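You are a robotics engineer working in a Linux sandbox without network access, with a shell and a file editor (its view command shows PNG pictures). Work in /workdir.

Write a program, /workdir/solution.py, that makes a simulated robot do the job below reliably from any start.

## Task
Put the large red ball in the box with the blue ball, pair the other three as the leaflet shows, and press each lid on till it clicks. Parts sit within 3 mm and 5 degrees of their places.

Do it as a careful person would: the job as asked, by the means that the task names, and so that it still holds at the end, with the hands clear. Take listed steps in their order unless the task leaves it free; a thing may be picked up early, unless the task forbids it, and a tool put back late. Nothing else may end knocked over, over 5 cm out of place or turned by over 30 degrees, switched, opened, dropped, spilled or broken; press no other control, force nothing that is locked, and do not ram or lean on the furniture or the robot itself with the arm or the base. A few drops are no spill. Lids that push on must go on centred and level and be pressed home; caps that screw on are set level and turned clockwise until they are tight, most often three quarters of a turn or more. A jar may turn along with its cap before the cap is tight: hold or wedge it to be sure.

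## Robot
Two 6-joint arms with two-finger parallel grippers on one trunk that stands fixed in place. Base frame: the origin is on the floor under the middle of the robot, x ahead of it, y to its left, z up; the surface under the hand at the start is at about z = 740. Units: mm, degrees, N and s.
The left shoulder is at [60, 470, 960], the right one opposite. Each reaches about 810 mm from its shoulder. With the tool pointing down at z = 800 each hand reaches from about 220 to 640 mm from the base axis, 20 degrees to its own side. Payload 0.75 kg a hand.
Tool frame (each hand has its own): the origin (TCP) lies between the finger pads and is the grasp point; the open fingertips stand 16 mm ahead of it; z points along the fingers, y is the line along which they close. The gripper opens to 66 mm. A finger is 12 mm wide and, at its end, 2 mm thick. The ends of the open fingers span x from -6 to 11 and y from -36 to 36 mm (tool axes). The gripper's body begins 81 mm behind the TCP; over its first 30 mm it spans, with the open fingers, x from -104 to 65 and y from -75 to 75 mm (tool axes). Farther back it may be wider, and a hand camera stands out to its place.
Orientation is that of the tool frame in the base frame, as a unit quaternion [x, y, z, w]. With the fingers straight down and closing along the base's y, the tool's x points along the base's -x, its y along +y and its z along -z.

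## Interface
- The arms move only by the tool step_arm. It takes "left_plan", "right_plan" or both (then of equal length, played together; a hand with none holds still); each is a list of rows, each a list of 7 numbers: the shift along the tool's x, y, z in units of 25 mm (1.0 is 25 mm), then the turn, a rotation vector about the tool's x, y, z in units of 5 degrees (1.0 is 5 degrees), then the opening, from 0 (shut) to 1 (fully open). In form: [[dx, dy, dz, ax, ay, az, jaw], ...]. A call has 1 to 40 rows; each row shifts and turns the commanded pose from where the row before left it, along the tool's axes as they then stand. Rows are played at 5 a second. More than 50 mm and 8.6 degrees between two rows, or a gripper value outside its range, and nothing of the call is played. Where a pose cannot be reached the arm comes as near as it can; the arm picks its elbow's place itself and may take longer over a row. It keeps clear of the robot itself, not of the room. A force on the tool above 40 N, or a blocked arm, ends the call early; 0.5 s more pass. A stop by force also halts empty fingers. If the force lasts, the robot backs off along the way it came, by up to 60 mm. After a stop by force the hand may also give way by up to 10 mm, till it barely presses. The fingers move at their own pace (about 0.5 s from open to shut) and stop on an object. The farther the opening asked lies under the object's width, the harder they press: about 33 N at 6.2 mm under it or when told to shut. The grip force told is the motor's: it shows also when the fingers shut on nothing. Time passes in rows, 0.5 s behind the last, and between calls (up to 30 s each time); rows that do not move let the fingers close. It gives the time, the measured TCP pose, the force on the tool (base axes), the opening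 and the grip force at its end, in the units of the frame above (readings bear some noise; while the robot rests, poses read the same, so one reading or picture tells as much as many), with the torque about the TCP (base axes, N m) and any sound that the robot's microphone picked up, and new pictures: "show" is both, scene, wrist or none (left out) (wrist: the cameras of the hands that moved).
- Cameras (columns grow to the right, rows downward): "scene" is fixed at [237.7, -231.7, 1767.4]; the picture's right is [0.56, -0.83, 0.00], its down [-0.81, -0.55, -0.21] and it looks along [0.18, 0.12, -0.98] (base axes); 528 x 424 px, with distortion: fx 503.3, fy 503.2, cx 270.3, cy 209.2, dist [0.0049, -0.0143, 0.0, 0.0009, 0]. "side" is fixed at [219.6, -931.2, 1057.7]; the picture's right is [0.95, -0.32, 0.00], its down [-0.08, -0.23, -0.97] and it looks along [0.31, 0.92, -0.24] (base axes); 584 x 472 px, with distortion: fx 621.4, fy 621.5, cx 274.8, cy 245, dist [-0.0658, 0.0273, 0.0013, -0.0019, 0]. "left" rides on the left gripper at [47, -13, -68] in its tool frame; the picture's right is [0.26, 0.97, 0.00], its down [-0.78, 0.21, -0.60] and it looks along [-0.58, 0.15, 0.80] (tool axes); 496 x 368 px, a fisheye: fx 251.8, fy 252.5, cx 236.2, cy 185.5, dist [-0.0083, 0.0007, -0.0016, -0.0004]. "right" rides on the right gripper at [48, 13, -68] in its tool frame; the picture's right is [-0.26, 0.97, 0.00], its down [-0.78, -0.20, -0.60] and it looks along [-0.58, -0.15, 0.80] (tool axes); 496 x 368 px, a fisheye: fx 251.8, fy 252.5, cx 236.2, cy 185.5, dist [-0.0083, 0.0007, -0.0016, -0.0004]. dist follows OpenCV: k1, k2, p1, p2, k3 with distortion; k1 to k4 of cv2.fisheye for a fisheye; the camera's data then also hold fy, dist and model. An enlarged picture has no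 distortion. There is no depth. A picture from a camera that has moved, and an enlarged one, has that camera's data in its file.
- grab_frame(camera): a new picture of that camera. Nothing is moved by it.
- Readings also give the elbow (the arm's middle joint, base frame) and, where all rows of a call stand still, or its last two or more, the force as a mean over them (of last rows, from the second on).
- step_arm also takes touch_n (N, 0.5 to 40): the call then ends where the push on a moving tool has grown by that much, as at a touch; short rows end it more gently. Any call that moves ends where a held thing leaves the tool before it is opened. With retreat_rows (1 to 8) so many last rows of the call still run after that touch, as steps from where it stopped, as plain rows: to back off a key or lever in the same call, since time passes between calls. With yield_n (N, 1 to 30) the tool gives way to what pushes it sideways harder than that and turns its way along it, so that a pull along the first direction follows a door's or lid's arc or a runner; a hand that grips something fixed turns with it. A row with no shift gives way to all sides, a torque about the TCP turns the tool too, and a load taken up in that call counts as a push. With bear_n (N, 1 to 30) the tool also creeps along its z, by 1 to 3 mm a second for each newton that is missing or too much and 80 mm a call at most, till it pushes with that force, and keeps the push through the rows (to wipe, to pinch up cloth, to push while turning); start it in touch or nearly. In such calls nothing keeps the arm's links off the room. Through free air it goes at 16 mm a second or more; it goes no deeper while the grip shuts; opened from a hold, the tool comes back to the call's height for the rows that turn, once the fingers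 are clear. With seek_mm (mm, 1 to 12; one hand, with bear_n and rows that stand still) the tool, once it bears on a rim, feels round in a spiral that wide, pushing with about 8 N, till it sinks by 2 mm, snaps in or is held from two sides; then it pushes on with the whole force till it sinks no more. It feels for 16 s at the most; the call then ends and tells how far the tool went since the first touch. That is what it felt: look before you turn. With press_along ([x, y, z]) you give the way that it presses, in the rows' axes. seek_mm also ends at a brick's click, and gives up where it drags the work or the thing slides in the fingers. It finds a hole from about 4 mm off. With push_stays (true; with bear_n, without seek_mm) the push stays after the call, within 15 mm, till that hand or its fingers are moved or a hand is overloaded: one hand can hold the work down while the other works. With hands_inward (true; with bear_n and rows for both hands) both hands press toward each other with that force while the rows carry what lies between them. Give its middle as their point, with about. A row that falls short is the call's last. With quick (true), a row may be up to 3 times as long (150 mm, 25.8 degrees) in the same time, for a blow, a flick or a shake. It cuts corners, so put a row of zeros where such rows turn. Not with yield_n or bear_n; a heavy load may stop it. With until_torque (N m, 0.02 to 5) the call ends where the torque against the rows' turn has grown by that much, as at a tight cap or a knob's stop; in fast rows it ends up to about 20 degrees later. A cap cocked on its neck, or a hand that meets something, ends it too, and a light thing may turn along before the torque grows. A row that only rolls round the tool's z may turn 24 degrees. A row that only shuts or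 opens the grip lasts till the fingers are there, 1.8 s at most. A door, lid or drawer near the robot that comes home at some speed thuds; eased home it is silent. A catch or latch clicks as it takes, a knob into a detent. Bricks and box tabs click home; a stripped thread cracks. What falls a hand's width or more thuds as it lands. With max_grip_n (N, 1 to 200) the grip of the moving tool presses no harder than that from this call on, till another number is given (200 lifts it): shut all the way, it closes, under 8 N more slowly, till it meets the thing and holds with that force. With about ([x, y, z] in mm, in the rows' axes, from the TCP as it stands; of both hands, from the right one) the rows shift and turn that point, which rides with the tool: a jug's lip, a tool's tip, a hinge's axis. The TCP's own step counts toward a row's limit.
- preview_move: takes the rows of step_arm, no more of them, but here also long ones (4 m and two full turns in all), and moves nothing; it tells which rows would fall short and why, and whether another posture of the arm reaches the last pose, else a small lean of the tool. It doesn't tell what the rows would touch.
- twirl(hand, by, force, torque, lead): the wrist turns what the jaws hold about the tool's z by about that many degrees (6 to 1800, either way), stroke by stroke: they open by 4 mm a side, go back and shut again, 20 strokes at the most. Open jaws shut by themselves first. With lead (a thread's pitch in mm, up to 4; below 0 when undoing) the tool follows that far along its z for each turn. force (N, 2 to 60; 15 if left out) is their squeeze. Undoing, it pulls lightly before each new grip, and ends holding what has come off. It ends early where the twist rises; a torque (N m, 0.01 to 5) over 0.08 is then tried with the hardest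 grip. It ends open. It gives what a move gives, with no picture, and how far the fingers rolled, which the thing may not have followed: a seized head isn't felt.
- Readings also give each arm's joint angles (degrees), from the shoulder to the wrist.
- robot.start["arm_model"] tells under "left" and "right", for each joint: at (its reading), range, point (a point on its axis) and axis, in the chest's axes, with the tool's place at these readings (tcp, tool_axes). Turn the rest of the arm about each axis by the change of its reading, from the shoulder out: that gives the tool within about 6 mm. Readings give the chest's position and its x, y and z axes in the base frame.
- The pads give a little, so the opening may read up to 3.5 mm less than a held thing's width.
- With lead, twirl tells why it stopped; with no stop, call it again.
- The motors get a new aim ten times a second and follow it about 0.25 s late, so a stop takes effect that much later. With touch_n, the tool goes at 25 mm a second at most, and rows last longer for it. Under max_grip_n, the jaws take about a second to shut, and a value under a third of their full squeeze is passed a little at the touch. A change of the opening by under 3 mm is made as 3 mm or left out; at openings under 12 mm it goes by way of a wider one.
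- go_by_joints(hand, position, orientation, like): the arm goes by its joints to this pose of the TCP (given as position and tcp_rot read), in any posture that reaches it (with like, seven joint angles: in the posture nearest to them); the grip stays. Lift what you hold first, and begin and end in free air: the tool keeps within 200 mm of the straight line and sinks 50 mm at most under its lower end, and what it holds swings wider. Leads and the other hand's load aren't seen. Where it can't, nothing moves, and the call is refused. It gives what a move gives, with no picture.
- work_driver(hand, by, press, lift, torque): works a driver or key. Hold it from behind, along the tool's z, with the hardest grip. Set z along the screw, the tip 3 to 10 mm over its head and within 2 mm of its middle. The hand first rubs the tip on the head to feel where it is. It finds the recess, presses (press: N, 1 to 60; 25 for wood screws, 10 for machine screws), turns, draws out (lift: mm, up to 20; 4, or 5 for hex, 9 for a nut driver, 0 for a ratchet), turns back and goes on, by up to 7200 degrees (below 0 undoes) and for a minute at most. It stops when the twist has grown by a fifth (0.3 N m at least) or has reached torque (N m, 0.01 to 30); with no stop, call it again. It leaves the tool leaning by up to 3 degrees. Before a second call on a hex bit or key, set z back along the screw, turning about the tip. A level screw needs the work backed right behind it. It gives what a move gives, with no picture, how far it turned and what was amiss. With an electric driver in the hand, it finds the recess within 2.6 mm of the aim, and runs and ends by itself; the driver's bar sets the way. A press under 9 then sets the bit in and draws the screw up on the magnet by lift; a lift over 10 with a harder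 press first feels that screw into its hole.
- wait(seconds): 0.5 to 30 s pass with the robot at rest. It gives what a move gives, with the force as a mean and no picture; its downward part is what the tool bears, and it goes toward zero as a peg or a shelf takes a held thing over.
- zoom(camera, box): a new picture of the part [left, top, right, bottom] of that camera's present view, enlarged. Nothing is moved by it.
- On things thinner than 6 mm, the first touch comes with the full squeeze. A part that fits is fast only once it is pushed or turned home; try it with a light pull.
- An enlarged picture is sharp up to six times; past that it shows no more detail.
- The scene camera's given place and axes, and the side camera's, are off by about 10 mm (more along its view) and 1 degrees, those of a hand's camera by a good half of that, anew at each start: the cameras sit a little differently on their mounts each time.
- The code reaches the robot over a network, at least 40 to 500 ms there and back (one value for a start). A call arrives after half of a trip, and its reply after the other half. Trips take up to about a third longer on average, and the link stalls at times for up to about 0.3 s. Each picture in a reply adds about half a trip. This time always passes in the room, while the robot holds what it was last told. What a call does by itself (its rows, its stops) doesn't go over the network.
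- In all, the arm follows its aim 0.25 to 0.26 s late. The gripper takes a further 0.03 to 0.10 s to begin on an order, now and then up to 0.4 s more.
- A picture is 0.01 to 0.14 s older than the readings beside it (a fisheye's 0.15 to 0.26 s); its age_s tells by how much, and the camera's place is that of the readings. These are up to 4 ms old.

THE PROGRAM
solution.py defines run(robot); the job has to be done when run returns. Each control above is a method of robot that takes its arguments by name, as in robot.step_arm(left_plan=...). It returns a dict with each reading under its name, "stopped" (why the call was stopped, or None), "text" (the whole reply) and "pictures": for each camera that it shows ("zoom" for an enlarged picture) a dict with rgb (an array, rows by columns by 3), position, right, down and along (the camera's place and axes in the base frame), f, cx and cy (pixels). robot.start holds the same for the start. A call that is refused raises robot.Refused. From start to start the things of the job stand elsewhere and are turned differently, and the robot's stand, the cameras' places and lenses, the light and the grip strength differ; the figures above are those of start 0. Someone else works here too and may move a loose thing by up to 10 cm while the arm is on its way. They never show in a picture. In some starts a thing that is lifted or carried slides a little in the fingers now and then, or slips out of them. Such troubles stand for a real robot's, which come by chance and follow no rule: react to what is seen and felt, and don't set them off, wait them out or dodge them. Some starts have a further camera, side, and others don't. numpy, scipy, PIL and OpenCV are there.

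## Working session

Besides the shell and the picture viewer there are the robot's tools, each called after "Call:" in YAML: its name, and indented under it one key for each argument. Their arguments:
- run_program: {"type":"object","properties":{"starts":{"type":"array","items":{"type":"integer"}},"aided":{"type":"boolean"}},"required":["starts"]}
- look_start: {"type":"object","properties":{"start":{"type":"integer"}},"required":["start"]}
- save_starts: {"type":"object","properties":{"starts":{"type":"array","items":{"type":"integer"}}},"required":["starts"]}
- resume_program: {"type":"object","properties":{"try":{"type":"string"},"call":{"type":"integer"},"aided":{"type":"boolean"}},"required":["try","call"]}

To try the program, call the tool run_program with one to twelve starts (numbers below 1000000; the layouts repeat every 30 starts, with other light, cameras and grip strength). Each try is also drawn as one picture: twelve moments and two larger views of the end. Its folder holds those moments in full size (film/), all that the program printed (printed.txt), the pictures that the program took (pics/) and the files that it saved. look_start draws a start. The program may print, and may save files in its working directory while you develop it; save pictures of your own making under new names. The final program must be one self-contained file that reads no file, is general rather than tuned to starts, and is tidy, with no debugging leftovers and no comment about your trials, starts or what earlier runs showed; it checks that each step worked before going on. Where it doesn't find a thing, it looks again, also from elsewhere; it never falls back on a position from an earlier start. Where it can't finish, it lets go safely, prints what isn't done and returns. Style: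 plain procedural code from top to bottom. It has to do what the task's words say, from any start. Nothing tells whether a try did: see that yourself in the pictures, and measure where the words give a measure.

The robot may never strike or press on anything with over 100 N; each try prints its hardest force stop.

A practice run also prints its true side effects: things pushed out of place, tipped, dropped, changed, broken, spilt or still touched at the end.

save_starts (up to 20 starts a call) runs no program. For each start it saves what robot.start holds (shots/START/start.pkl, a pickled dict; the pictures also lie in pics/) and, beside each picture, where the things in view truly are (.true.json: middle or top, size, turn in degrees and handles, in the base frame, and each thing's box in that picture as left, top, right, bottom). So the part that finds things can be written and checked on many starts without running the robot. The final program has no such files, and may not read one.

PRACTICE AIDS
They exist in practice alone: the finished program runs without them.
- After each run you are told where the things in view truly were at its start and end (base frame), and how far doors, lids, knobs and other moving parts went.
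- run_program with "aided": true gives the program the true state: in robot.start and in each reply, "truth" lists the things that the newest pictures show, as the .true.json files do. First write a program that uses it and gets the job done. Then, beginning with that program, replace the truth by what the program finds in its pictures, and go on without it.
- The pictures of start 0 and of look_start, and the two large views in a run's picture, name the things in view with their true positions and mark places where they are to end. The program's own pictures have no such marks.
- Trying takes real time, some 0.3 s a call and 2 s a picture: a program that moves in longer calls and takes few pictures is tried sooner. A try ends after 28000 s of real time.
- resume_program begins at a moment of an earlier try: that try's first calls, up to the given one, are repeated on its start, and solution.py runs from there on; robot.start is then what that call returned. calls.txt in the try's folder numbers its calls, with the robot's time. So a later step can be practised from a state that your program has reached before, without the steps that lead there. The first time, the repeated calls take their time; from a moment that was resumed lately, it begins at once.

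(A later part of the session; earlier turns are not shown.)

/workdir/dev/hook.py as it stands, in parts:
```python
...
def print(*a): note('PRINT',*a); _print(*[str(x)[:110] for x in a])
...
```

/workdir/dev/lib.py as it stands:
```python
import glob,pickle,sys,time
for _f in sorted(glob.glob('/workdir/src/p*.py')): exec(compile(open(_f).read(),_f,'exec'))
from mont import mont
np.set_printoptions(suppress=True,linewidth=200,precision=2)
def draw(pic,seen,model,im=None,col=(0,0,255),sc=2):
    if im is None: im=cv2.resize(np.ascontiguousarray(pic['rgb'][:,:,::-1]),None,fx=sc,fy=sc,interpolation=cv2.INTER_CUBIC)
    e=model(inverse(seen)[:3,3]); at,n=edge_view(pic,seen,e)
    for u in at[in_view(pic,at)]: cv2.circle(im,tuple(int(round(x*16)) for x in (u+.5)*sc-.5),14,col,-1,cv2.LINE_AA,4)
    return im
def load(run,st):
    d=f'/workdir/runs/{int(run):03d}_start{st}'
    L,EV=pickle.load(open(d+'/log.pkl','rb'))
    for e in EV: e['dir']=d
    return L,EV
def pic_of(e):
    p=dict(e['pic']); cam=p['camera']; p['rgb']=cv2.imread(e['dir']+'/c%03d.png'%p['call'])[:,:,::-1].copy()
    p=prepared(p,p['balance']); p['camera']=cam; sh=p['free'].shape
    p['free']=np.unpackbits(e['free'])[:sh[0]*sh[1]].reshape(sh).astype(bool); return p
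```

View /workdir/runs/033_start29/film.png

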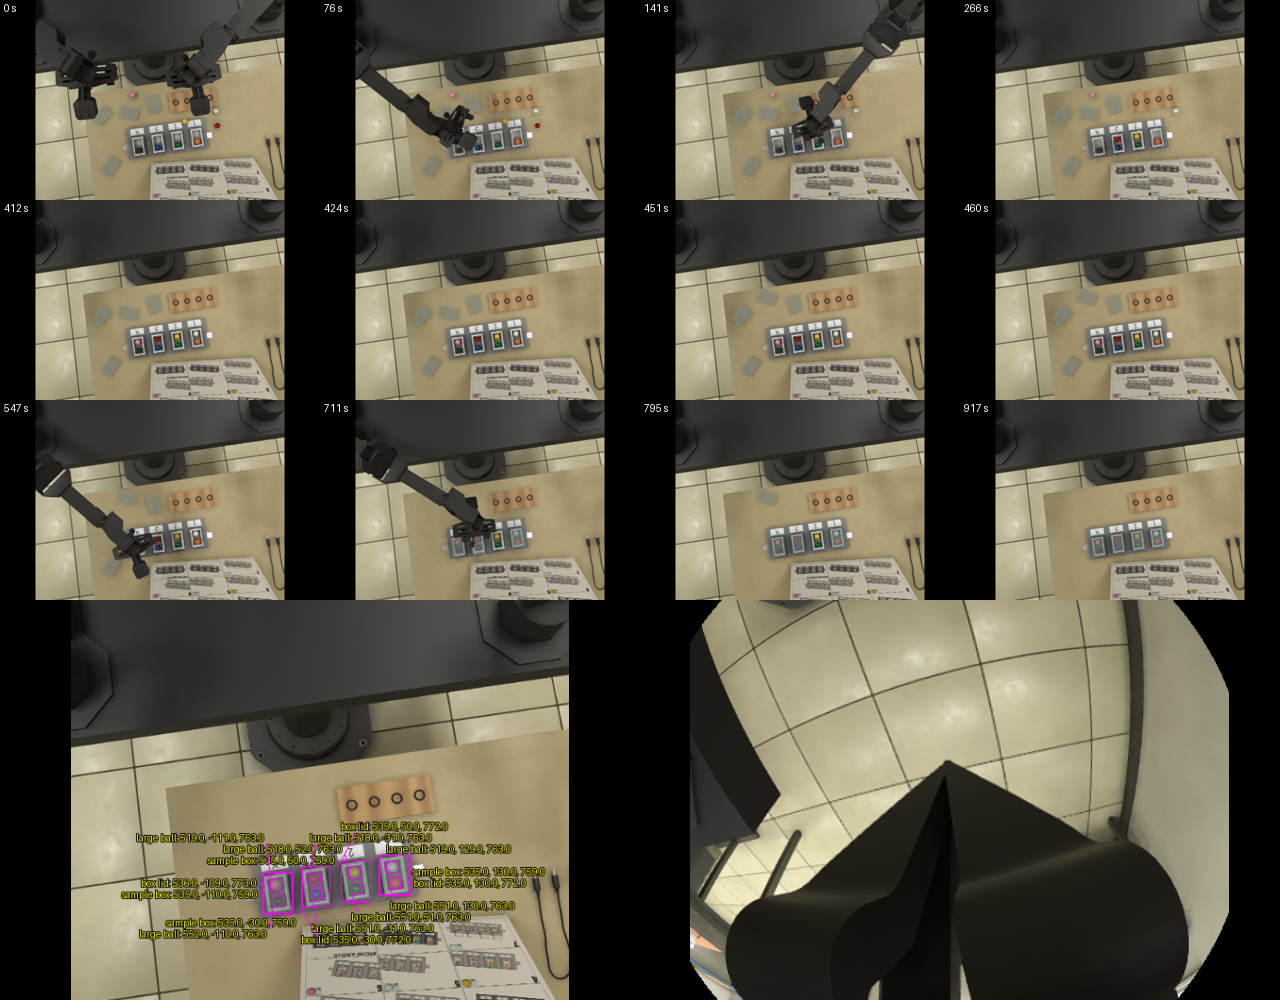

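Call:
run_program:
  starts: [30,31,32,33,34,35,36,37,38,39,44,45]
  aided: true

```text
start 30: the program ran to its end; ended at 38 s after 13 calls; force stops 0; side effects: none; picture: runs/034_start30/film.png
truly, at the start (base frame, mm): sample box middle [485.0, 30.0, 759.0], turned -90.0 degrees; large ball middle [502.0, 30.0, 763.0], turned -90.0 degrees; sample box middle [485.0, -50.0, 759.0], turned -90.0 degrees; large ball middle [502.0, -50.0, 763.0], turned -90.0 degrees; sample box middle [485.0, -130.0, 759.0], turned -90.0 degrees; large ball middle [502.0, -130.0, 763.0], turned -90.0 degrees; sample box middle [485.0, -210.0, 759.0], turned -90.0 degrees; large ball middle [502.0, -210.0, 763.0], turned -90.0 degrees; large ball middle [326.0, -252.0, 751.0], turned 107.0 degrees; large ball middle [266.0, -34.0, 751.0], turned -162.0 degrees; large ball middle [393.0, -124.0, 751.0], turned -92.0 degrees; large ball middle [416.0, 63.0, 759.0], turned 115.0 degrees; box lid middle [492.0, 176.0, 749.0], turned -94.0 degrees; box lid middle [320.0, -156.0, 749.0], turned -69.0 degrees; box lid middle [413.0, -344.0, 749.0], turned 77.0 degrees; box lid middle [529.0, -318.0, 749.0], turned 5.0 degrees
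truly, at the end (base frame, mm): sample box middle [485.0, 30.0, 759.0], turned -90.0 degrees; large ball middle [502.0, 30.0, 763.0], turned -90.0 degrees; sample box middle [485.0, -50.0, 759.0], turned -90.0 degrees; large ball middle [502.0, -50.0, 763.0], turned -90.0 degrees; sample box middle [485.0, -130.0, 759.0], turned -90.0 degrees; large ball middle [502.0, -130.0, 763.0], turned -90.0 degrees; sample box middle [485.0, -210.0, 759.0], turned -90.0 degrees; large ball middle [502.0, -210.0, 763.0], turned -90.0 degrees; large ball middle [326.0, -252.0, 751.0], turned 107.0 degrees; large ball middle [266.0, -34.0, 751.0], turned -162.0 degrees; large ball middle [393.0, -124.0, 751.0], turned -92.0 degrees; large ball middle [416.0, 63.0, 759.0], turned 115.0 degrees; box lid middle [492.0, 176.0, 749.0], turned -94.0 degrees; box lid middle [320.0, -156.0, 749.0], turned -69.0 degrees; box lid middle [413.0, -344.0, 749.0], turned 77.0 degrees; box lid middle [529.0, -318.0, 749.0], turned 5.0 degrees
Giving up: the rack is not in view
Not done: the red ball and the blue one were not both seen in their places.
Not done: no lid has clicked on the box with the blue ball.
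Not done: the yellow ball and the green one were not both seen in their places.
Not done: no lid has clicked on the box with the green ball.
Not done: the white ball and the orange one were not both seen in their places.
Not done: no lid has clicked on the box with the orange ball.
Not done: the pink ball and the black one were not both seen in their places.
Not done: no lid has clicked on the box with the black ball.

start 31: the program ran to its end; ended at 727 s after 300 calls; force stops 0; side effects: none; picture: runs/034_start31/film.png
truly, at the start (base frame, mm): sample box middle [485.0, 130.0, 759.0], turned -90.0 degrees; large ball middle [502.0, 130.0, 763.0], turned -90.0 degrees; sample box middle [485.0, 50.0, 759.0], turned -90.0 degrees; large ball middle [502.0, 50.0, 763.0], turned -90.0 degrees; sample box middle [485.0, -30.0, 759.0], turned -90.0 degrees; large ball middle [502.0, -30.0, 763.0], turned -90.0 degrees; sample box middle [485.0, -110.0, 759.0], turned -90.0 degrees; large ball middle [502.0, -110.0, 763.0], turned -90.0 degrees; large ball middle [439.0, 345.0, 751.0], turned -19.0 degrees; large ball middle [496.0, 290.0, 751.0], turned -35.0 degrees; large ball middle [330.0, 308.0, 751.0], turned 21.0 degrees; large ball middle [317.0, 10.0, 751.0], turned -18.0 degrees; box lid middle [287.0, -23.0, 749.0], turned -169.0 degrees; box lid middle [371.0, -47.0, 749.0], turned -91.0 degrees; box lid middle [308.0, -135.0, 749.0], turned -35.0 degrees; box lid middle [506.0, -260.0, 749.0], turned -127.0 degrees
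truly, at the end (base frame, mm): sample box middle [485.0, 130.0, 759.0], turned -90.0 degrees; large ball middle [501.0, 130.0, 763.0], turned -90.0 degrees; sample box middle [485.0, 50.0, 759.0], turned -90.0 degrees; large ball middle [502.0, 50.0, 763.0], turned -90.0 degrees; sample box middle [485.0, -30.0, 759.0], turned -90.0 degrees; large ball middle [501.0, -30.0, 763.0], turned -90.0 degrees; sample box middle [485.0, -110.0, 759.0], turned -90.0 degrees; large ball middle [501.0, -110.0, 763.0], turned -90.0 degrees; large ball middle [468.0, 129.0, 763.0], turned -171.0 degrees; large ball middle [469.0, 49.0, 763.0], turned 112.0 degrees; large ball middle [468.0, -30.0, 763.0], turned 175.0 degrees; large ball middle [468.0, -110.0, 763.0], turned 66.0 degrees; box lid middle [485.0, 130.0, 772.0], turned 90.0 degrees; box lid middle [485.0, 50.0, 772.0], turned -90.0 degrees; box lid middle [485.0, -30.0, 772.0], turned 90.0 degrees; box lid middle [485.0, -110.0, 772.0], turned 90.0 degrees

start 32: the program ran to its end; ended at 745 s after 314 calls; force stops 0; side effects: none; picture: runs/034_start32/film.png
truly, at the start (base frame, mm): sample box middle [485.0, 230.0, 759.0], turned -90.0 degrees; large ball middle [501.0, 230.0, 763.0], turned -90.0 degrees; sample box middle [485.0, 150.0, 759.0], turned -90.0 degrees; large ball middle [501.0, 150.0, 763.0], turned -90.0 degrees; sample box middle [485.0, 70.0, 759.0], turned -90.0 degrees; large ball middle [501.0, 70.0, 763.0], turned -90.0 degrees; sample box middle [485.0, -10.0, 759.0], turned -90.0 degrees; large ball middle [502.0, -10.0, 763.0], turned -90.0 degrees; large ball middle [601.0, 136.0, 751.0], turned 173.0 degrees; large ball middle [456.0, 318.0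, 751.0], turned 45.0 degrees; large ball middle [310.0, 66.0, 751.0], turned -170.0 degrees; large ball middle [297.0, -34.0, 751.0], turned -11.0 degrees; box lid middle [508.0, -143.0, 749.0], turned -99.0 degrees; box lid middle [371.0, 16.0, 749.0], turned -9.0 degrees; box lid middle [322.0, -145.0, 749.0], turned -24.0 degrees; box lid middle [421.0, -109.0, 749.0], turned 176.0 degrees
truly, at the end (base frame, mm): sample box middle [485.0, 230.0, 759.0], turned -90.0 degrees; large ball middle [502.0, 230.0, 763.0], turned -90.0 degrees; sample box middle [484.0, 150.0, 759.0], turned -90.0 degrees; large ball middle [501.0, 150.0, 763.0], turned -90.0 degrees; sample box middle [484.0, 71.0, 759.0], turned -90.0 degrees; large ball middle [501.0, 71.0, 763.0], turned -90.0 degrees; sample box middle [485.0, -10.0, 759.0], turned -90.0 degrees; large ball middle [501.0, -10.0, 763.0], turned -90.0 degrees; large ball middle [468.0, 230.0, 763.0], turned -141.0 degrees; large ball middle [468.0, 151.0, 763.0], turned -101.0 degrees; large ball middle [468.0, 71.0, 763.0], turned 42.0 degrees; large ball middle [468.0, -10.0, 763.0], turned -163.0 degrees; box lid middle [485.0, -10.0, 772.0], turned -90.0 degrees; box lid middle [485.0, 230.0, 772.0], turned -90.0 degrees; box lid middle [484.0, 71.0, 772.0], turned 90.0 degrees; box lid middle [484.0, 150.0, 772.0], turned -90.0 degrees

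start 33: the program ran to its end; ended at 723 s after 300 calls; force stops 0; side effects: none; picture: runs/034_start33/film.png
truly, at the start (base frame, mm): sample box middle [485.0, 30.0, 759.0], turned -90.0 degrees; large ball middle [502.0, 30.0, 763.0], turned -90.0 degrees; sample box middle [485.0, -50.0, 759.0], turned -90.0 degrees; large ball middle [502.0, -50.0, 763.0], turned -90.0 degrees; sample box middle [485.0, -130.0, 759.0], turned -90.0 degrees; large ball middle [502.0, -130.0, 763.0], turned -90.0 degrees; sample box middle [485.0, -210.0, 759.0], turned -90.0 degrees; large ball middle [502.0, -210.0, 763.0], turned -90.0 degrees; large ball middle [505.0, -322.0, 751.0], turned 42.0 degrees; large ball middle [328.0, 181.0, 751.0], turned -160.0 degrees; large ball middle [345.0, -153.0, 751.0], turned -54.0 degrees; large ball middle [273.0, -32.0, 751.0], turned -112.0 degrees; box lid middle [357.0, -108.0, 749.0], turned -96.0 degrees; box lid middle [306.0, -214.0, 749.0], turned 121.0 degrees; box lid middle [457.0, -352.0, 749.0], turned -104.0 degrees; box lid middle [584.0, -138.0, 749.0], turned 5.0 degrees
truly, at the end (base frame, mm): sample box middle [485.0, 30.0, 759.0], turned -90.0 degrees; large ball middle [501.0, 30.0, 763.0], turned -90.0 degrees; sample box middle [485.0, -50.0, 759.0], turned -90.0 degrees; large ball middle [502.0, -50.0, 763.0], turned -90.0 degrees; sample box middle [485.0, -130.0, 759.0], turned -90.0 degrees; large ball middle [502.0, -130.0, 763.0], turned -90.0 degrees; sample box middle [485.0, -210.0, 759.0], turned -90.0 degrees; large ball middle [502.0, -210.0, 763.0], turned -90.0 degrees; large ball middle [468.0, 30.0, 763.0], turned -137.0 degrees; large ball middle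 [469.0, -51.0, 763.0], turned -7.0 degrees; large ball middle [469.0, -130.0, 763.0], turned 17.0 degrees; large ball middle [469.0, -210.0, 763.0], turned 42.0 degrees; box lid middle [485.0, -50.0, 772.0], turned 90.0 degrees; box lid middle [485.0, -130.0, 772.0], turned -90.0 degrees; box lid middle [485.0, -211.0, 773.0], turned -90.0 degrees; box lid middle [485.0, 30.0, 772.0], turned -90.0 degrees

start 34: the program ran to its end; ended at 867 s after 349 calls; force stops 0; side effects: none; picture: runs/034_start34/film.png
truly, at the start (base frame, mm): sample box middle [535.0, 80.0, 759.0], turned -90.0 degrees; large ball middle [551.0, 80.0, 763.0], turned -90.0 degrees; sample box middle [535.0, 0.0, 759.0], turned -90.0 degrees; large ball middle [552.0, 0.0, 763.0], turned -90.0 degrees; sample box middle [535.0, -80.0, 759.0], turned -90.0 degrees; large ball middle [552.0, -80.0, 763.0], turned -90.0 degrees; sample box middle [535.0, -160.0, 759.0], turned -90.0 degrees; large ball middle [552.0, -160.0, 763.0], turned -90.0 degrees; large ball middle [424.0, 24.0, 757.0], turned -26.0 degrees; large ball middle [452.0, 251.0, 751.0], turned -119.0 degrees; large ball middle [393.0, 143.0, 757.0], turned -180.0 degrees; large ball middle [527.0, 192.0, 751.0], turned -171.0 degrees; box lid middle [411.0, -83.0, 749.0], turned -85.0 degrees; box lid middle [434.0, -236.0, 749.0], turned 130.0 degrees; box lid middle [334.0, -313.0, 749.0], turned 97.0 degrees; box lid middle [594.0, -322.0, 749.0], turned -112.0 degrees
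truly, at the end (base frame, mm): sample box middle [535.0, 80.0, 759.0], turned -90.0 degrees; large ball middle [551.0, 80.0, 763.0], turned -90.0 degrees; sample box middle [535.0, 0.0, 759.0], turned -90.0 degrees; large ball middle [551.0, 0.0, 763.0], turned -90.0 degrees; sample box middle [535.0, -80.0, 759.0], turned -90.0 degrees; large ball middle [551.0, -80.0, 763.0], turned -90.0 degrees; sample box middle [535.0, -160.0, 759.0], turned -90.0 degrees; large ball middle [551.0, -160.0, 763.0], turned -90.0 degrees; large ball middle [518.0, 80.0, 763.0], turned 16.0 degrees; large ball middle [518.0, 0.0, 763.0], turned 35.0 degrees; large ball middle [517.0, -80.0, 763.0], turned -106.0 degrees; large ball middle [518.0, -160.0, 763.0], turned -20.0 degrees; box lid middle [535.0, 80.0, 773.0], turned -90.0 degrees; box lid middle [535.0, -80.0, 772.0], turned -90.0 degrees; box lid middle [535.0, 0.0, 772.0], turned -90.0 degrees; box lid middle [535.0, -160.0, 773.0], turned -90.0 degrees
Trying again: a lid is not where it was

start 35: the program ran to its end; ended at 835 s after 324 calls; force stops 0; side effects: none; picture: runs/034_start35/film.png
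truly, at the start (base frame, mm): sample box middle [485.0, 30.0, 759.0], turned -90.0 degrees; large ball middle [502.0, 30.0, 763.0], turned -90.0 degrees; sample box middle [485.0, -50.0, 759.0], turned -90.0 degrees; large ball middle [502.0, -50.0, 763.0], turned -90.0 degrees; sample box middle [485.0, -130.0, 759.0], turned -90.0 degrees; large ball middle [502.0, -130.0, 763.0], turned -90.0 degrees; sample box middle [485.0, -210.0, 759.0], turned -90.0 degrees; large ball middle [502.0, -210.0, 763.0], turned -90.0 degrees; large ball middle [444.0, -316.0, 751.0], turned 76.0 degrees; large ball middle [396.0, 82.0, 751.0], turned 102.0 degrees; large ball middle [586.0, -35.0, 751.0], turned -177.0 degrees; large ball middle [307.0, -125.0, 751.0], turned -99.0 degrees; box lid middle [467.0, 183.0, 749.0], turned 16.0 degrees; box lid middle [334.0, -230.0, 749.0], turned 138.0 degrees; box lid middle [569.0, -218.0, 749.0], turned 9.0 degrees; box lid middle [542.0, -322.0, 749.0], turned -22.0 degrees
truly, at the end (base frame, mm): sample box middle [485.0, 30.0, 759.0], turned -90.0 degrees; large ball middle [502.0, 30.0, 763.0], turned -90.0 degrees; sample box middle [485.0, -50.0, 759.0], turned -90.0 degrees; large ball middle [501.0, -50.0, 763.0], turned -90.0 degrees; sample box middle [485.0, -130.0, 759.0], turned -90.0 degrees; large ball middle [501.0, -130.0, 763.0], turned -90.0 degrees; sample box middle [485.0, -210.0, 759.0], turned -90.0 degrees; large ball middle [501.0, -210.0, 763.0], turned -90.0 degrees; large ball middle [469.0, 30.0, 763.0], turned -72.0 degrees; large ball middle [468.0, -51.0, 763.0], turned -110.0 degrees; large ball middle [468.0, -131.0, 763.0], turned -91.0 degrees; large ball middle [467.0, -210.0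, 763.0], turned 52.0 degrees; box lid middle [485.0, 30.0, 772.0], turned -90.0 degrees; box lid middle [485.0, -50.0, 772.0], turned -90.0 degrees; box lid middle [485.0, -130.0, 772.0], turned -90.0 degrees; box lid middle [485.0, -210.0, 772.0], turned -90.0 degrees

start 36: the program ran to its end; ended at 727 s after 311 calls; force stops 0; side effects: none; picture: runs/034_start36/film.png
truly, at the start (base frame, mm): sample box middle [485.0, 80.0, 759.0], turned -90.0 degrees; large ball middle [501.0, 80.0, 763.0], turned -90.0 degrees; sample box middle [485.0, 0.0, 759.0], turned -90.0 degrees; large ball middle [502.0, 0.0, 763.0], turned -90.0 degrees; sample box middle [485.0, -80.0, 759.0], turned -90.0 degrees; large ball middle [502.0, -80.0, 763.0], turned -90.0 degrees; sample box middle [485.0, -160.0, 759.0], turned -90.0 degrees; large ball middle [502.0, -160.0, 763.0], turned -90.0 degrees; large ball middle [381.0, 99.0, 751.0], turned 151.0 degrees; large ball middle [359.0, 267.0, 751.0], turned 122.0 degrees; large ball middle [276.0, -104.0, 751.0], turned 132.0 degrees; large ball middle [556.0, -176.0, 751.0], turned 163.0 degrees; box lid middle [356.0, -91.0, 749.0], turned -71.0 degrees; box lid middle [340.0, -211.0, 749.0], turned -61.0 degrees; box lid middle [305.0, -313.0, 749.0], turned -65.0 degrees; box lid middle [546.0, -287.0, 749.0], turned 174.0 degrees
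truly, at the end (base frame, mm): sample box middle [485.0, 80.0, 759.0], turned -90.0 degrees; large ball middle [502.0, 80.0, 763.0], turned -90.0 degrees; sample box middle [485.0, 0.0, 759.0], turned -90.0 degrees; large ball middle [501.0, 0.0, 763.0], turned -90.0 degrees; sample box middle [485.0, -80.0, 759.0], turned -90.0 degrees; large ball middle [501.0, -80.0, 763.0], turned -91.0 degrees; sample box middle [485.0, -159.0, 759.0], turned -90.0 degrees; large ball middle [502.0, -160.0, 763.0], turned -90.0 degrees; large ball middle [468.0, 80.0, 763.0], turned -10.0 degrees; large ball middle [468.0, 0.0, 763.0], turned -90.0 degrees; large ball middle [468.0, -80.0, 763.0], turned -23.0 degrees; large ball middle [469.0, -159.0, 763.0], turned -50.0 degrees; box lid middle [485.0, -159.0, 772.0], turned -90.0 degrees; box lid middle [485.0, -80.0, 772.0], turned 90.0 degrees; box lid middle [485.0, 0.0, 773.0], turned 90.0 degrees; box lid middle [485.0, 80.0, 772.0], turned -90.0 degrees

start 37: the program ran to its end; ended at 1324 s after 541 calls; force stops 0; side effects: none; picture: runs/034_start37/film.png
truly, at the start (base frame, mm): sample box middle [535.0, 130.0, 759.0], turned -90.0 degrees; large ball middle [552.0, 130.0, 763.0], turned -90.0 degrees; sample box middle [535.0, 50.0, 759.0], turned -90.0 degrees; large ball middle [552.0, 50.0, 763.0], turned -90.0 degrees; sample box middle [535.0, -30.0, 759.0], turned -90.0 degrees; large ball middle [552.0, -30.0, 763.0], turned -90.0 degrees; sample box middle [535.0, -110.0, 759.0], turned -90.0 degrees; large ball middle [552.0, -110.0, 763.0], turned -90.0 degrees; large ball middle [608.0, -59.0, 751.0], turned -149.0 degrees; large ball middle [323.0, 24.0,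 751.0], turned 6.0 degrees; large ball middle [377.0, 15.0, 757.0], turned -68.0 degrees; large ball middle [298.0, 129.0, 751.0], turned 116.0 degrees; box lid middle [352.0, -42.0, 749.0], turned -90.0 degrees; box lid middle [409.0, -135.0, 749.0], turned -93.0 degrees; box lid middle [460.0, -232.0, 749.0], turned -15.0 degrees; box lid middle [548.0, -234.0, 749.0], turned 22.0 degrees
truly, at the end (base frame, mm): sample box middle [535.0, 130.0, 759.0], turned -90.0 degrees; large ball middle [551.0, 130.0, 763.0], turned -90.0 degrees; sample box middle [535.0, 50.0, 759.0], turned -90.0 degrees; large ball middle [551.0, 50.0, 763.0], turned -90.0 degrees; sample box middle [535.0, -30.0, 759.0], turned -90.0 degrees; large ball middle [551.0, -31.0, 763.0], turned -90.0 degrees; sample box middle [535.0, -110.0, 759.0], turned -90.0 degrees; large ball middle [552.0, -110.0, 763.0], turned -90.0 degrees; large ball middle [518.0, 130.0, 763.0], turned 50.0 degrees; large ball middle [519.0, 50.0, 763.0], turned 157.0 degrees; large ball middle [518.0, -30.0, 763.0], turned -125.0 degrees; large ball middle [519.0, 211.0, 751.0], turned -36.0 degrees; box lid middle [535.0, 130.0, 773.0], turned -90.0 degrees; box lid middle [535.0, 50.0, 772.0], turned 90.0 degrees; box lid middle [535.0, -30.0, 772.0], turned 90.0 degrees; box lid middle [548.0, -234.0, 749.0], turned 22.0 degrees
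Trying again: the pink ball is not where it was
Trying again: the pink ball is not where it was
Trying again: the pink ball is not where it was
Trying again: the pink ball is not where it was
Trying again: the pink ball is not where it was
Trying again: the pink ball is not where it was
Trying again: the pink ball is not where it was
Trying again: the pink ball is not where it was
Trying again: the pink ball is not where it was
Not done: the pink ball and the black one were not both seen in their places.
Not done: no lid has clicked on the box with the black ball.

start 38: the program ran to its end; ended at 719 s after 310 calls; force stops 0; side effects: none; picture: runs/034_start38/film.png
truly, at the start (base frame, mm): sample box middle [435.0, 130.0, 759.0], turned -90.0 degrees; large ball middle [451.0, 130.0, 763.0], turned -90.0 degrees; sample box middle [435.0, 50.0, 759.0], turned -90.0 degrees; large ball middle [451.0, 50.0, 763.0], turned -90.0 degrees; sample box middle [435.0, -30.0, 759.0], turned -90.0 degrees; large ball middle [452.0, -30.0, 763.0], turned -90.0 degrees; sample box middle [435.0, -110.0, 759.0], turned -90.0 degrees; large ball middle [452.0, -110.0, 763.0], turned -90.0 degrees; large ball middle [396.0, 300.0, 751.0], turned 162.0 degrees; large ball middle [289.0, -70.0, 751.0], turned 141.0 degrees; large ball middle [331.0, 140.0, 757.0], turned 15.0 degrees; large ball middle [311.0, 189.0, 757.0], turned -44.0 degrees; box lid middle [500.0, 255.0, 749.0], turned 101.0 degrees; box lid middle [315.0, -168.0, 749.0], turned -93.0 degrees; box lid middle [300.0, -7.0, 749.0], turned 87.0 degrees; box lid middle [338.0, -245.0, 749.0], turned 98.0 degrees
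truly, at the end (base frame, mm): sample box middle [435.0, 130.0, 759.0], turned -90.0 degrees; large ball middle [451.0, 131.0, 763.0], turned -90.0 degrees; sample box middle [435.0, 50.0, 759.0], turned -90.0 degrees; large ball middle [452.0, 50.0, 763.0], turned -90.0 degrees; sample box middle [435.0, -30.0, 759.0], turned -90.0 degrees; large ball middle [451.0, -30.0, 763.0], turned -90.0 degrees; sample box middle [435.0, -110.0, 759.0], turned -90.0 degrees; large ball middle [451.0, -110.0, 763.0], turned -90.0 degrees; large ball middle [418.0, 131.0, 763.0], turned 11.0 degrees; large ball middle [420.0, 50.0, 763.0], turned -13.0 degrees; large ball middle [419.0, -31.0, 763.0], turned 168.0 degrees; large ball middle [418.0, -111.0, 763.0], turned 98.0 degrees; box lid middle [435.0, 130.0, 772.0], turned -90.0 degrees; box lid middle [434.0, -110.0, 773.0], turned -90.0 degrees; box lid middle [435.0, 50.0, 772.0], turned -90.0 degrees; box lid middle [435.0, -30.0, 772.0], turned -90.0 degrees

start 39: the program ran to its end; ended at 861 s after 349 calls; force stops 0; side effects: none; picture: runs/034_start39/film.png
truly, at the start (base frame, mm): sample box middle [485.0, 130.0, 759.0], turned -90.0 degrees; large ball middle [502.0, 130.0, 763.0], turned -90.0 degrees; sample box middle [485.0, 50.0, 759.0], turned -90.0 degrees; large ball middle [502.0, 50.0, 763.0], turned -90.0 degrees; sample box middle [485.0, -30.0, 759.0], turned -90.0 degrees; large ball middle [502.0, -30.0, 763.0], turned -90.0 degrees; sample box middle [485.0, -110.0, 759.0], turned -90.0 degrees; large ball middle [502.0, -110.0, 763.0], turned -90.0 degrees; large ball middle [379.0, -260.0, 751.0], turned -81.0 degrees; large ball middle [350.0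, 274.0, 751.0], turned 87.0 degrees; large ball middle [500.0, 223.0, 751.0], turned 98.0 degrees; large ball middle [569.0, 177.0, 751.0], turned 94.0 degrees; box lid middle [316.0, -8.0, 749.0], turned -85.0 degrees; box lid middle [360.0, -165.0, 749.0], turned 92.0 degrees; box lid middle [288.0, -250.0, 749.0], turned -9.0 degrees; box lid middle [572.0, -244.0, 749.0], turned -65.0 degrees
truly, at the end (base frame, mm): sample box middle [485.0, 130.0, 759.0], turned -90.0 degrees; large ball middle [501.0, 130.0, 763.0], turned -90.0 degrees; sample box middle [485.0, 50.0, 759.0], turned -90.0 degrees; large ball middle [501.0, 50.0, 763.0], turned -90.0 degrees; sample box middle [485.0, -30.0, 759.0], turned -90.0 degrees; large ball middle [501.0, -31.0, 763.0], turned -90.0 degrees; sample box middle [485.0, -110.0, 759.0], turned -90.0 degrees; large ball middle [502.0, -110.0, 763.0], turned -90.0 degrees; large ball middle [468.0, 131.0, 763.0], turned -51.0 degrees; large ball middle [468.0, 50.0, 763.0], turned -63.0 degrees; large ball middle [467.0, -30.0, 763.0], turned -114.0 degrees; large ball middle [469.0, -109.0, 763.0], turned 56.0 degrees; box lid middle [485.0, 130.0, 772.0], turned -90.0 degrees; box lid middle [485.0, -30.0, 772.0], turned -90.0 degrees; box lid middle [485.0, -110.0, 772.0], turned 90.0 degrees; box lid middle [485.0, 50.0, 772.0], turned 90.0 degrees

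start 44: the program ran to its end; ended at 834 s after 353 calls; force stops 0; side effects: none; picture: runs/034_start44/film.png
truly, at the start (base frame, mm): sample box middle [485.0, 130.0, 759.0], turned -90.0 degrees; large ball middle [502.0, 130.0, 763.0], turned -90.0 degrees; sample box middle [485.0, 50.0, 759.0], turned -90.0 degrees; large ball middle [502.0, 50.0, 763.0], turned -90.0 degrees; sample box middle [485.0, -30.0, 759.0], turned -90.0 degrees; large ball middle [502.0, -30.0, 763.0], turned -90.0 degrees; sample box middle [485.0, -110.0, 759.0], turned -90.0 degrees; large ball middle [502.0, -110.0, 763.0], turned -90.0 degrees; large ball middle [327.0, -105.0, 751.0], turned -38.0 degrees; large ball middle [343.0, 112.0, 757.0], turned -36.0 degrees; large ball middle [392.0, -25.0, 751.0], turned -18.0 degrees; large ball middle [395.0, 290.0, 751.0], turned 42.0 degrees; box lid middle [325.0, -31.0, 749.0], turned -89.0 degrees; box lid middle [536.0, -235.0, 749.0], turned 88.0 degrees; box lid middle [292.0, -205.0, 749.0], turned 84.0 degrees; box lid middle [416.0, -252.0, 749.0], turned -88.0 degrees
truly, at the end (base frame, mm): sample box middle [485.0, 130.0, 759.0], turned -90.0 degrees; large ball middle [502.0, 130.0, 763.0], turned -90.0 degrees; sample box middle [485.0, 50.0, 759.0], turned -90.0 degrees; large ball middle [501.0, 50.0, 763.0], turned -90.0 degrees; sample box middle [485.0, -30.0, 759.0], turned -90.0 degrees; large ball middle [501.0, -31.0, 763.0], turned -90.0 degrees; sample box middle [485.0, -110.0, 759.0], turned -90.0 degrees; large ball middle [501.0, -110.0, 763.0], turned -90.0 degrees; large ball middle [469.0, 131.0, 763.0], turned 83.0 degrees; large ball middle [469.0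, 49.0, 763.0], turned 115.0 degrees; large ball middle [469.0, -30.0, 763.0], turned -171.0 degrees; large ball middle [468.0, -111.0, 763.0], turned -167.0 degrees; box lid middle [485.0, 130.0, 772.0], turned 90.0 degrees; box lid middle [485.0, 50.0, 772.0], turned -90.0 degrees; box lid middle [485.0, -110.0, 772.0], turned 90.0 degrees; box lid middle [484.0, -31.0, 773.0], turned 90.0 degrees
Trying again: a lid is not where it was

start 45: the program ran to its end; ended at 860 s after 341 calls; force stops 0; side effects: none; picture: runs/034_start45/film.png
truly, at the start (base frame, mm): sample box middle [535.0, 30.0, 759.0], turned -90.0 degrees; large ball middle [552.0, 30.0, 763.0], turned -90.0 degrees; sample box middle [535.0, -50.0, 759.0], turned -90.0 degrees; large ball middle [552.0, -50.0, 763.0], turned -90.0 degrees; sample box middle [535.0, -130.0, 759.0], turned -90.0 degrees; large ball middle [552.0, -130.0, 763.0], turned -90.0 degrees; sample box middle [535.0, -210.0, 759.0], turned -90.0 degrees; large ball middle [552.0, -210.0, 763.0], turned -90.0 degrees; large ball middle [308.0, -59.0, 751.0], turned 26.0 degrees; large ball middle [478.0, 229.0, 751.0], turned 56.0 degrees; large ball middle [641.0, 48.0, 751.0], turned 153.0 degrees; large ball middle [652.0, -97.0, 751.0], turned -40.0 degrees; box lid middle [397.0, -119.0, 749.0], turned -76.0 degrees; box lid middle [361.0, -219.0, 749.0], turned 165.0 degrees; box lid middle [453.0, -303.0, 749.0], turned -119.0 degrees; box lid middle [573.0, -335.0, 749.0], turned -131.0 degrees
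truly, at the end (base frame, mm): sample box middle [535.0, 30.0, 759.0], turned -90.0 degrees; large ball middle [552.0, 30.0, 763.0], turned -90.0 degrees; sample box middle [535.0, -50.0, 759.0], turned -90.0 degrees; large ball middle [552.0, -50.0, 763.0], turned -90.0 degrees; sample box middle [535.0, -130.0, 759.0], turned -90.0 degrees; large ball middle [552.0, -130.0, 763.0], turned -90.0 degrees; sample box middle [535.0, -210.0, 759.0], turned -90.0 degrees; large ball middle [552.0, -210.0, 763.0], turned -90.0 degrees; large ball middle [519.0, 30.0, 763.0], turned 82.0 degrees; large ball middle [518.0, -50.0, 763.0], turned -149.0 degrees; large ball middle [518.0, -130.0, 763.0], turned 1.0 degrees; large ball middle [518.0, -209.0, 763.0], turned 62.0 degrees; box lid middle [535.0, -130.0, 773.0], turned 90.0 degrees; box lid middle [535.0, -50.0, 773.0], turned -90.0 degrees; box lid middle [535.0, -210.0, 772.0], turned -90.0 degrees; box lid middle [536.0, 29.0, 773.0], turned 90.0 degrees
```

```bash
cd /workdir && ls runs/034_start30/*.png; python3 dev/show.py 34 30 3 1.0 $(ls runs/034_start30/c*.png | sed 's/.*c0*\([0-9]*\).png/\1/' | head -3); grep -n -i "pink" runs/034_start37/notes.txt | head -24 | cut -c1-150
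```

```text
runs/034_start30/c005.png
runs/034_start30/c007.png
runs/034_start30/c009.png
runs/034_start30/c011.png
runs/034_start30/c013.png
runs/034_start30/film.png
15:[38] SETUP [540.1 114. ] -0.16 {'red': 3, 'blue': 3, 'yellow': 2, 'green': 2, 'white': 1, 'orange': 1, 'pink': 0, 'black': 0} [715. 85.]
130:[188] ball pink 0.00 [524. 234. 763.] [8.2 0.8 1.4]
131:[189] ball pink 0.00 [409. 125. 755.] [-1.7 0.9 -0.9]
132:[190] ball pink 0.00 [414. 79. 755.] [0. 0.1 -0.2]
133:[191] ball pink 0.00 [404. 169. 755.] [-0.8 3.5 -3. ]
135:[195] ball pink 0.00 [524. 234. 763.] [-1.8 6.5 -3.7]
136:[196] ball pink 0.58 [302. 154. 755.] [0.5 -0.2 -2.2]
137:[196] SEEK pink (([302., 152., 751.]), ([-221.9, -81.8, -12. ]))
138:[196] PICK_BALL left pink [302. 152. 746.] [0. 0.] q [-54. 44. 93. -2. 44. -53.]
139:[201] ball pink 0.84 [302. 152. 751.] [1.7 1.6 0.9]
140:[204] ball pink 0.79 [304. 154. 752.] [0. -0.4 0.2]
142:[206] PUT_BALL left pink [526. 235. 773.] [4. 2.] q [-40. 53. 74. 38. 49. 85.]
144:[211] ball pink 0.45 [525. 234. 790.] [0.6 0.2 -0.4]
148:[215] ball pink 0.44 [523. 234. 777.] [0.6 0.1 -0.5]
153:[220] ball pink 0.59 [524. 234. 763.] [-1.1 4.6 -6.8]
154:[220] SEEK pink (([521., 244., 763.]), ([-2.7, 9.7, 0. ]))
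155:[220] PICK_BALL left pink [521. 244. 759.] [-0. -0.] q [-27. 57. 63. -4. 60. 154.]
156:[224] ball pink 0.72 [521. 244. 763.] [3.1 -9. -12. ]
157:[227] ball pink 0.35 [528. 237. 761.] [-2.9 -2. -8.5]
159:[229] ball pink 0.00 [531. 237. 761.] [1.8 0.7 -0.2]
160:[229] PRINT Trying again: the pink ball is not where it was
163:[232] ball pink 0.59 [524. 234. 763.] [-1.1 4.6 -6.8]
164:[232] SEEK pink (([521., 244., 763.]), ([-2.7, 9.7, 0. ]))
165:[232] PICK_BALL left pink [521. 244. 759.] [-0. -0.] q [-27. 57. 62. -5. 61. 155.]
```

View /workdir/tmp/m.png

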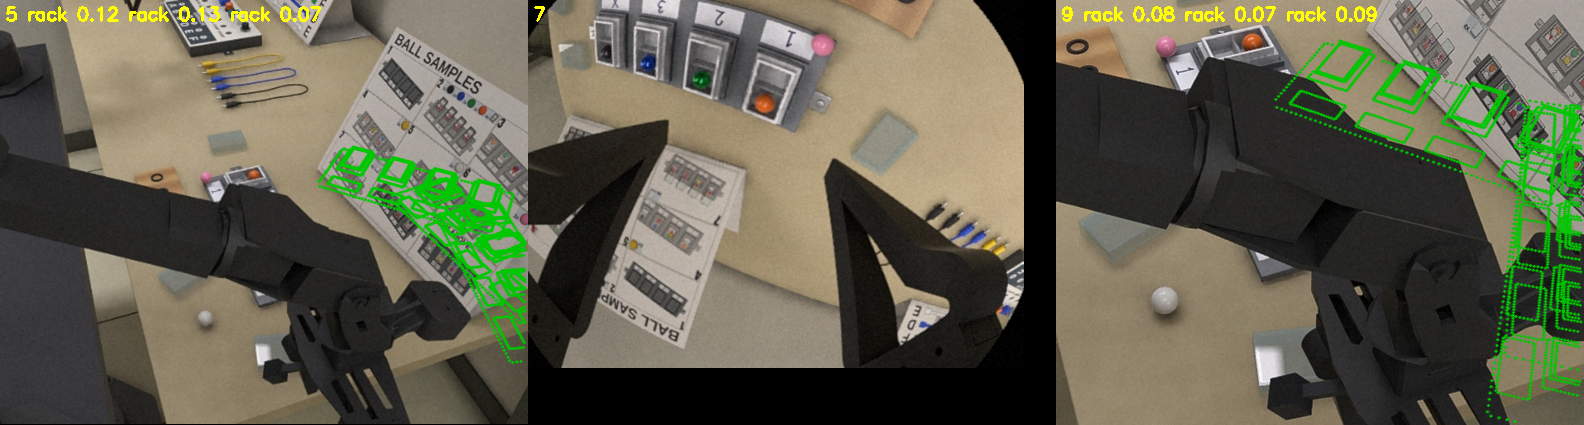

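```bash
cd /workdir && python3 dev/show.py 34 37 2 1.0 5 6; python3 - <<'E'
import pickle,numpy as np
np.set_printoptions(suppress=True,linewidth=200,precision=2)
P=[]
for s in range(90):
    p=pickle.load(open(f'/workdir/shots/{s}/start.pkl','rb'))['pictures']['scene']; P.append([s,*p['position'],p['f'],*p['rgb'].shape[:2]])
P=np.array(P).round().astype(int)
print(np.percentile(P[:,1:],[0,10,50,90,100],axis=0))
o=np.argsort(P[:,2]); print(P[o[:14]].tolist()); print(P[o[-14:]].tolist()); print(P[[0,30,60,7,37,67]])
E
```

```text
[[ -18.  -778.  1381.   416.   424.   528. ]
 [  92.6 -178.6 1678.9  451.3  424.   528. ]
 [ 265.     7.5 1722.   491.5  424.   528. ]
 [ 592.7  183.1 1771.8  569.1  424.   528. ]
 [ 739.   905.  2106.   579.   424.   528. ]]
[[30, 245, -778, 1432, 569, 424, 528], [13, 256, -304, 1697, 555, 424, 528], [85, 266, -303, 1668, 533, 424, 528], [21, 272, -258, 1700, 471, 424, 528], [69, 272, -257, 1713, 491, 424, 528], [0, 238, -232, 1767, 503, 424, 528], [4, 273, -220, 1722, 476, 424, 528], [16, 382, -200, 1686, 473, 424, 528], [28, 133, -184, 1683, 458, 424, 528], [7, 552, -178, 1760, 454, 424, 528], [46, 247, -166, 1680, 478, 424, 528], [41, -8, -162, 1694, 485, 424, 528], [86, 324, -152, 1696, 570, 424, 528], [26, 314, -150, 1695, 519, 424, 528]]
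[[83, 101, 167, 1739, 504, 424, 528], [1, 231, 167, 1771, 476, 424, 528], [11, 582, 172, 2063, 579, 424, 528], [14, 295, 183, 1710, 486, 424, 528], [61, 367, 183, 1780, 465, 424, 528], [2, 648, 184, 1644, 536, 424, 528], [66, 282, 194, 1770, 562, 424, 528], [68, 475, 217, 1693, 475, 424, 528], [54, 506, 286, 1786, 579, 424, 528], [32, 124, 305, 1966, 579, 424, 528], [24, 220, 307, 1750, 579, 424, 528], [62, 581, 310, 1631, 497, 424, 528], [37, 381, 693, 1381, 438, 424, 528], [67, 414, 905, 1685, 579, 424, 528]]
[[   0  238 -232 1767  503  424  528]
 [  30  245 -778 1432  569  424  528]
 [  60  632   53 1726  525  424  528]
 [   7  552 -178 1760  454  424  528]
 [  37  381  693 1381  438  424  528]
 [  67  414  905 1685  579  424  528]][ WARN:0@0.330] global loadsave.cpp:275 findDecoder imread_('/workdir/runs/034_start37/c006.png'): can't open/read file: check file path/integrity
Traceback (most recent call last):
  File "/workdir/dev/show.py", line 7, in <module>
    im=cv2.resize(cv2.imread(d+'/c%03d.png'%c),None,fx=sc,fy=sc,interpolation=cv2.INTER_CUBIC); txt=str(c)
cv2.error: OpenCV(4.12.0) /io/opencv/modules/imgproc/src/resize.cpp:4208: error: (-215:Assertion failed) !ssize.empty() in function 'resize'
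```

View /workdir/tmp/m.png

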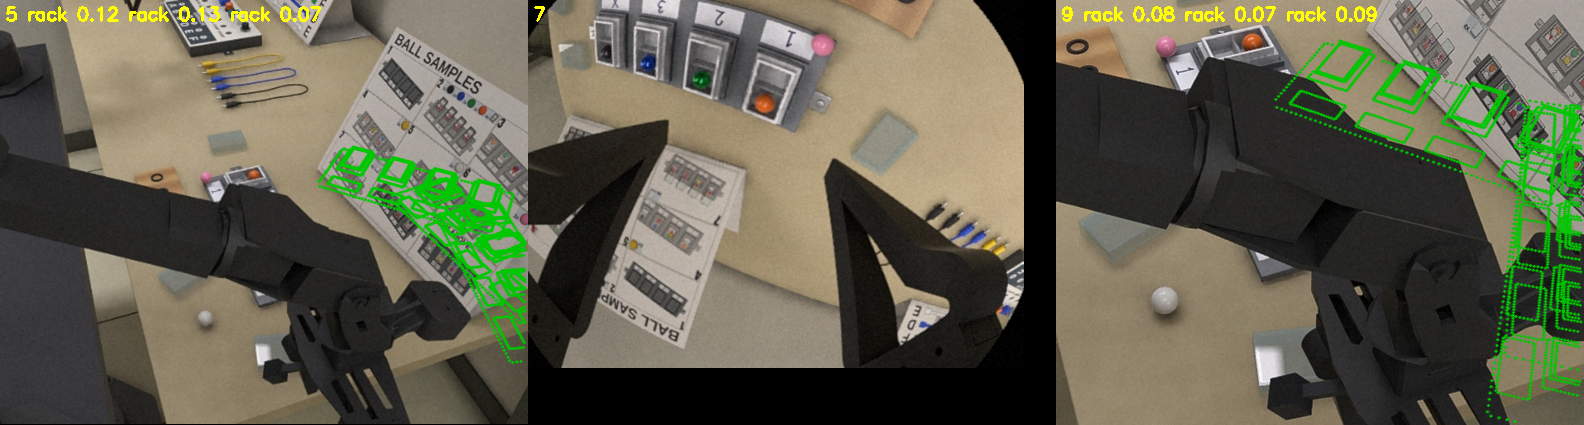

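```bash
cd /workdir && python3 dev/show.py 34 37 3 1.0 $(ls runs/034_start37/c*.png | sed 's/.*c0*\([0-9]*\).png/\1/' | head -2) $(grep -B1 "SEEK red" runs/034_start37/notes.txt | grep "ball red" | sed -n 2p | sed 's/\[\([0-9]*\)\].*/\1/'); df -h /workdir | tail -1
```

```text
/dev/vda        252G  5.6G   76G   7% /
```

View /workdir/tmp/m.png

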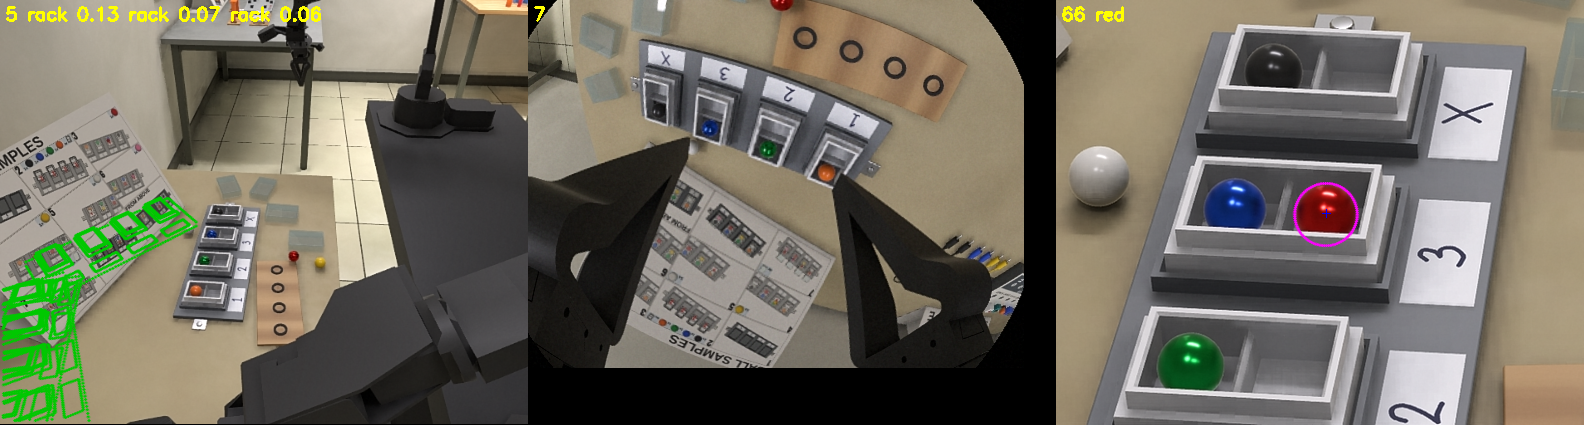

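Call:
save_starts:
  starts: [90,91,92,93,94,95,96,97,98,99,100,101,102,103,104,105,106,107,108,109]

```text
shots/90: start.pkl, pics/000_scene.true.json, pics/000_right.true.json, pics/000_left.true.json, pics/000_side.true.json
shots/91: start.pkl, pics/000_scene.true.json, pics/000_right.true.json, pics/000_left.true.json, pics/000_side.true.json
shots/92: start.pkl, pics/000_scene.true.json, pics/000_right.true.json, pics/000_left.true.json, pics/000_side.true.json
shots/93: start.pkl, pics/000_scene.true.json, pics/000_right.true.json, pics/000_left.true.json, pics/000_side.true.json
shots/94: start.pkl, pics/000_scene.true.json, pics/000_right.true.json, pics/000_left.true.json, pics/000_side.true.json
shots/95: start.pkl, pics/000_scene.true.json, pics/000_right.true.json, pics/000_left.true.json, pics/000_side.true.json
shots/96: start.pkl, pics/000_scene.true.json, pics/000_right.true.json, pics/000_left.true.json, pics/000_side.true.json
shots/97: start.pkl, pics/000_scene.true.json, pics/000_right.true.json, pics/000_left.true.json, pics/000_side.true.json
shots/98: start.pkl, pics/000_scene.true.json, pics/000_right.true.json, pics/000_left.true.json, pics/000_side.true.json
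shots/99: start.pkl, pics/000_scene.true.json, pics/000_right.true.json, pics/000_left.true.json, pics/000_side.true.json
shots/100: start.pkl, pics/000_scene.true.json, pics/000_right.true.json, pics/000_left.true.json, pics/000_side.true.json
shots/101: start.pkl, pics/000_scene.true.json, pics/000_right.true.json, pics/000_left.true.json, pics/000_side.true.json
shots/102: start.pkl, pics/000_scene.true.json, pics/000_right.true.json, pics/000_left.true.json, pics/000_side.true.json
shots/103: start.pkl, pics/000_scene.true.json, pics/000_right.true.json, pics/000_left.true.json, pics/000_side.true.json
shots/104: start.pkl, pics/000_scene.true.json, pics/000_right.true.json, pics/000_left.true.json, pics/000_side.true.json
shots/105: start.pkl, pics/000_scene.true.json, pics/000_right.true.json, pics/000_left.true.json, pics/000_side.true.json
shots/106: start.pkl, pics/000_scene.true.json, pics/000_right.true.json, pics/000_left.true.json, pics/000_side.true.json
shots/107: start.pkl, pics/000_scene.true.json, pics/000_right.true.json, pics/000_left.true.json, pics/000_side.true.json
shots/108: start.pkl, pics/000_scene.true.json, pics/000_right.true.json, pics/000_left.true.json, pics/000_side.true.json
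shots/109: start.pkl, pics/000_scene.true.json, pics/000_right.true.json, pics/000_left.true.json, pics/000_side.true.json
```

Call:
save_starts:
  starts: [110,111,112,113,114,115,116,117,118,119,120,121,122,123,124,125,126,127,128,129]

```text
shots/110: start.pkl, pics/000_scene.true.json, pics/000_right.true.json, pics/000_left.true.json, pics/000_side.true.json
shots/111: start.pkl, pics/000_scene.true.json, pics/000_right.true.json, pics/000_left.true.json, pics/000_side.true.json
shots/112: start.pkl, pics/000_scene.true.json, pics/000_right.true.json, pics/000_left.true.json, pics/000_side.true.json
shots/113: start.pkl, pics/000_scene.true.json, pics/000_right.true.json, pics/000_left.true.json, pics/000_side.true.json
shots/114: start.pkl, pics/000_scene.true.json, pics/000_right.true.json, pics/000_left.true.json, pics/000_side.true.json
shots/115: start.pkl, pics/000_scene.true.json, pics/000_right.true.json, pics/000_left.true.json, pics/000_side.true.json
shots/116: start.pkl, pics/000_scene.true.json, pics/000_right.true.json, pics/000_left.true.json, pics/000_side.true.json
shots/117: start.pkl, pics/000_scene.true.json, pics/000_right.true.json, pics/000_left.true.json, pics/000_side.true.json
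shots/118: start.pkl, pics/000_scene.true.json, pics/000_right.true.json, pics/000_left.true.json, pics/000_side.true.json
shots/119: start.pkl, pics/000_scene.true.json, pics/000_right.true.json, pics/000_left.true.json, pics/000_side.true.json
shots/120: start.pkl, pics/000_scene.true.json, pics/000_right.true.json, pics/000_left.true.json, pics/000_side.true.json
shots/121: start.pkl, pics/000_scene.true.json, pics/000_right.true.json, pics/000_left.true.json, pics/000_side.true.json
shots/122: start.pkl, pics/000_scene.true.json, pics/000_right.true.json, pics/000_left.true.json, pics/000_side.true.json
shots/123: start.pkl, pics/000_scene.true.json, pics/000_right.true.json, pics/000_left.true.json, pics/000_side.true.json
shots/124: start.pkl, pics/000_scene.true.json, pics/000_right.true.json, pics/000_left.true.json, pics/000_side.true.json
shots/125: start.pkl, pics/000_scene.true.json, pics/000_right.true.json, pics/000_left.true.json, pics/000_side.true.json
shots/126: start.pkl, pics/000_scene.true.json, pics/000_right.true.json, pics/000_left.true.json, pics/000_side.true.json
shots/127: start.pkl, pics/000_scene.true.json, pics/000_right.true.json, pics/000_left.true.json, pics/000_side.true.json
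shots/128: start.pkl, pics/000_scene.true.json, pics/000_right.true.json, pics/000_left.true.json, pics/000_side.true.json
shots/129: start.pkl, pics/000_scene.true.json, pics/000_right.true.json, pics/000_left.true.json, pics/000_side.true.json
```

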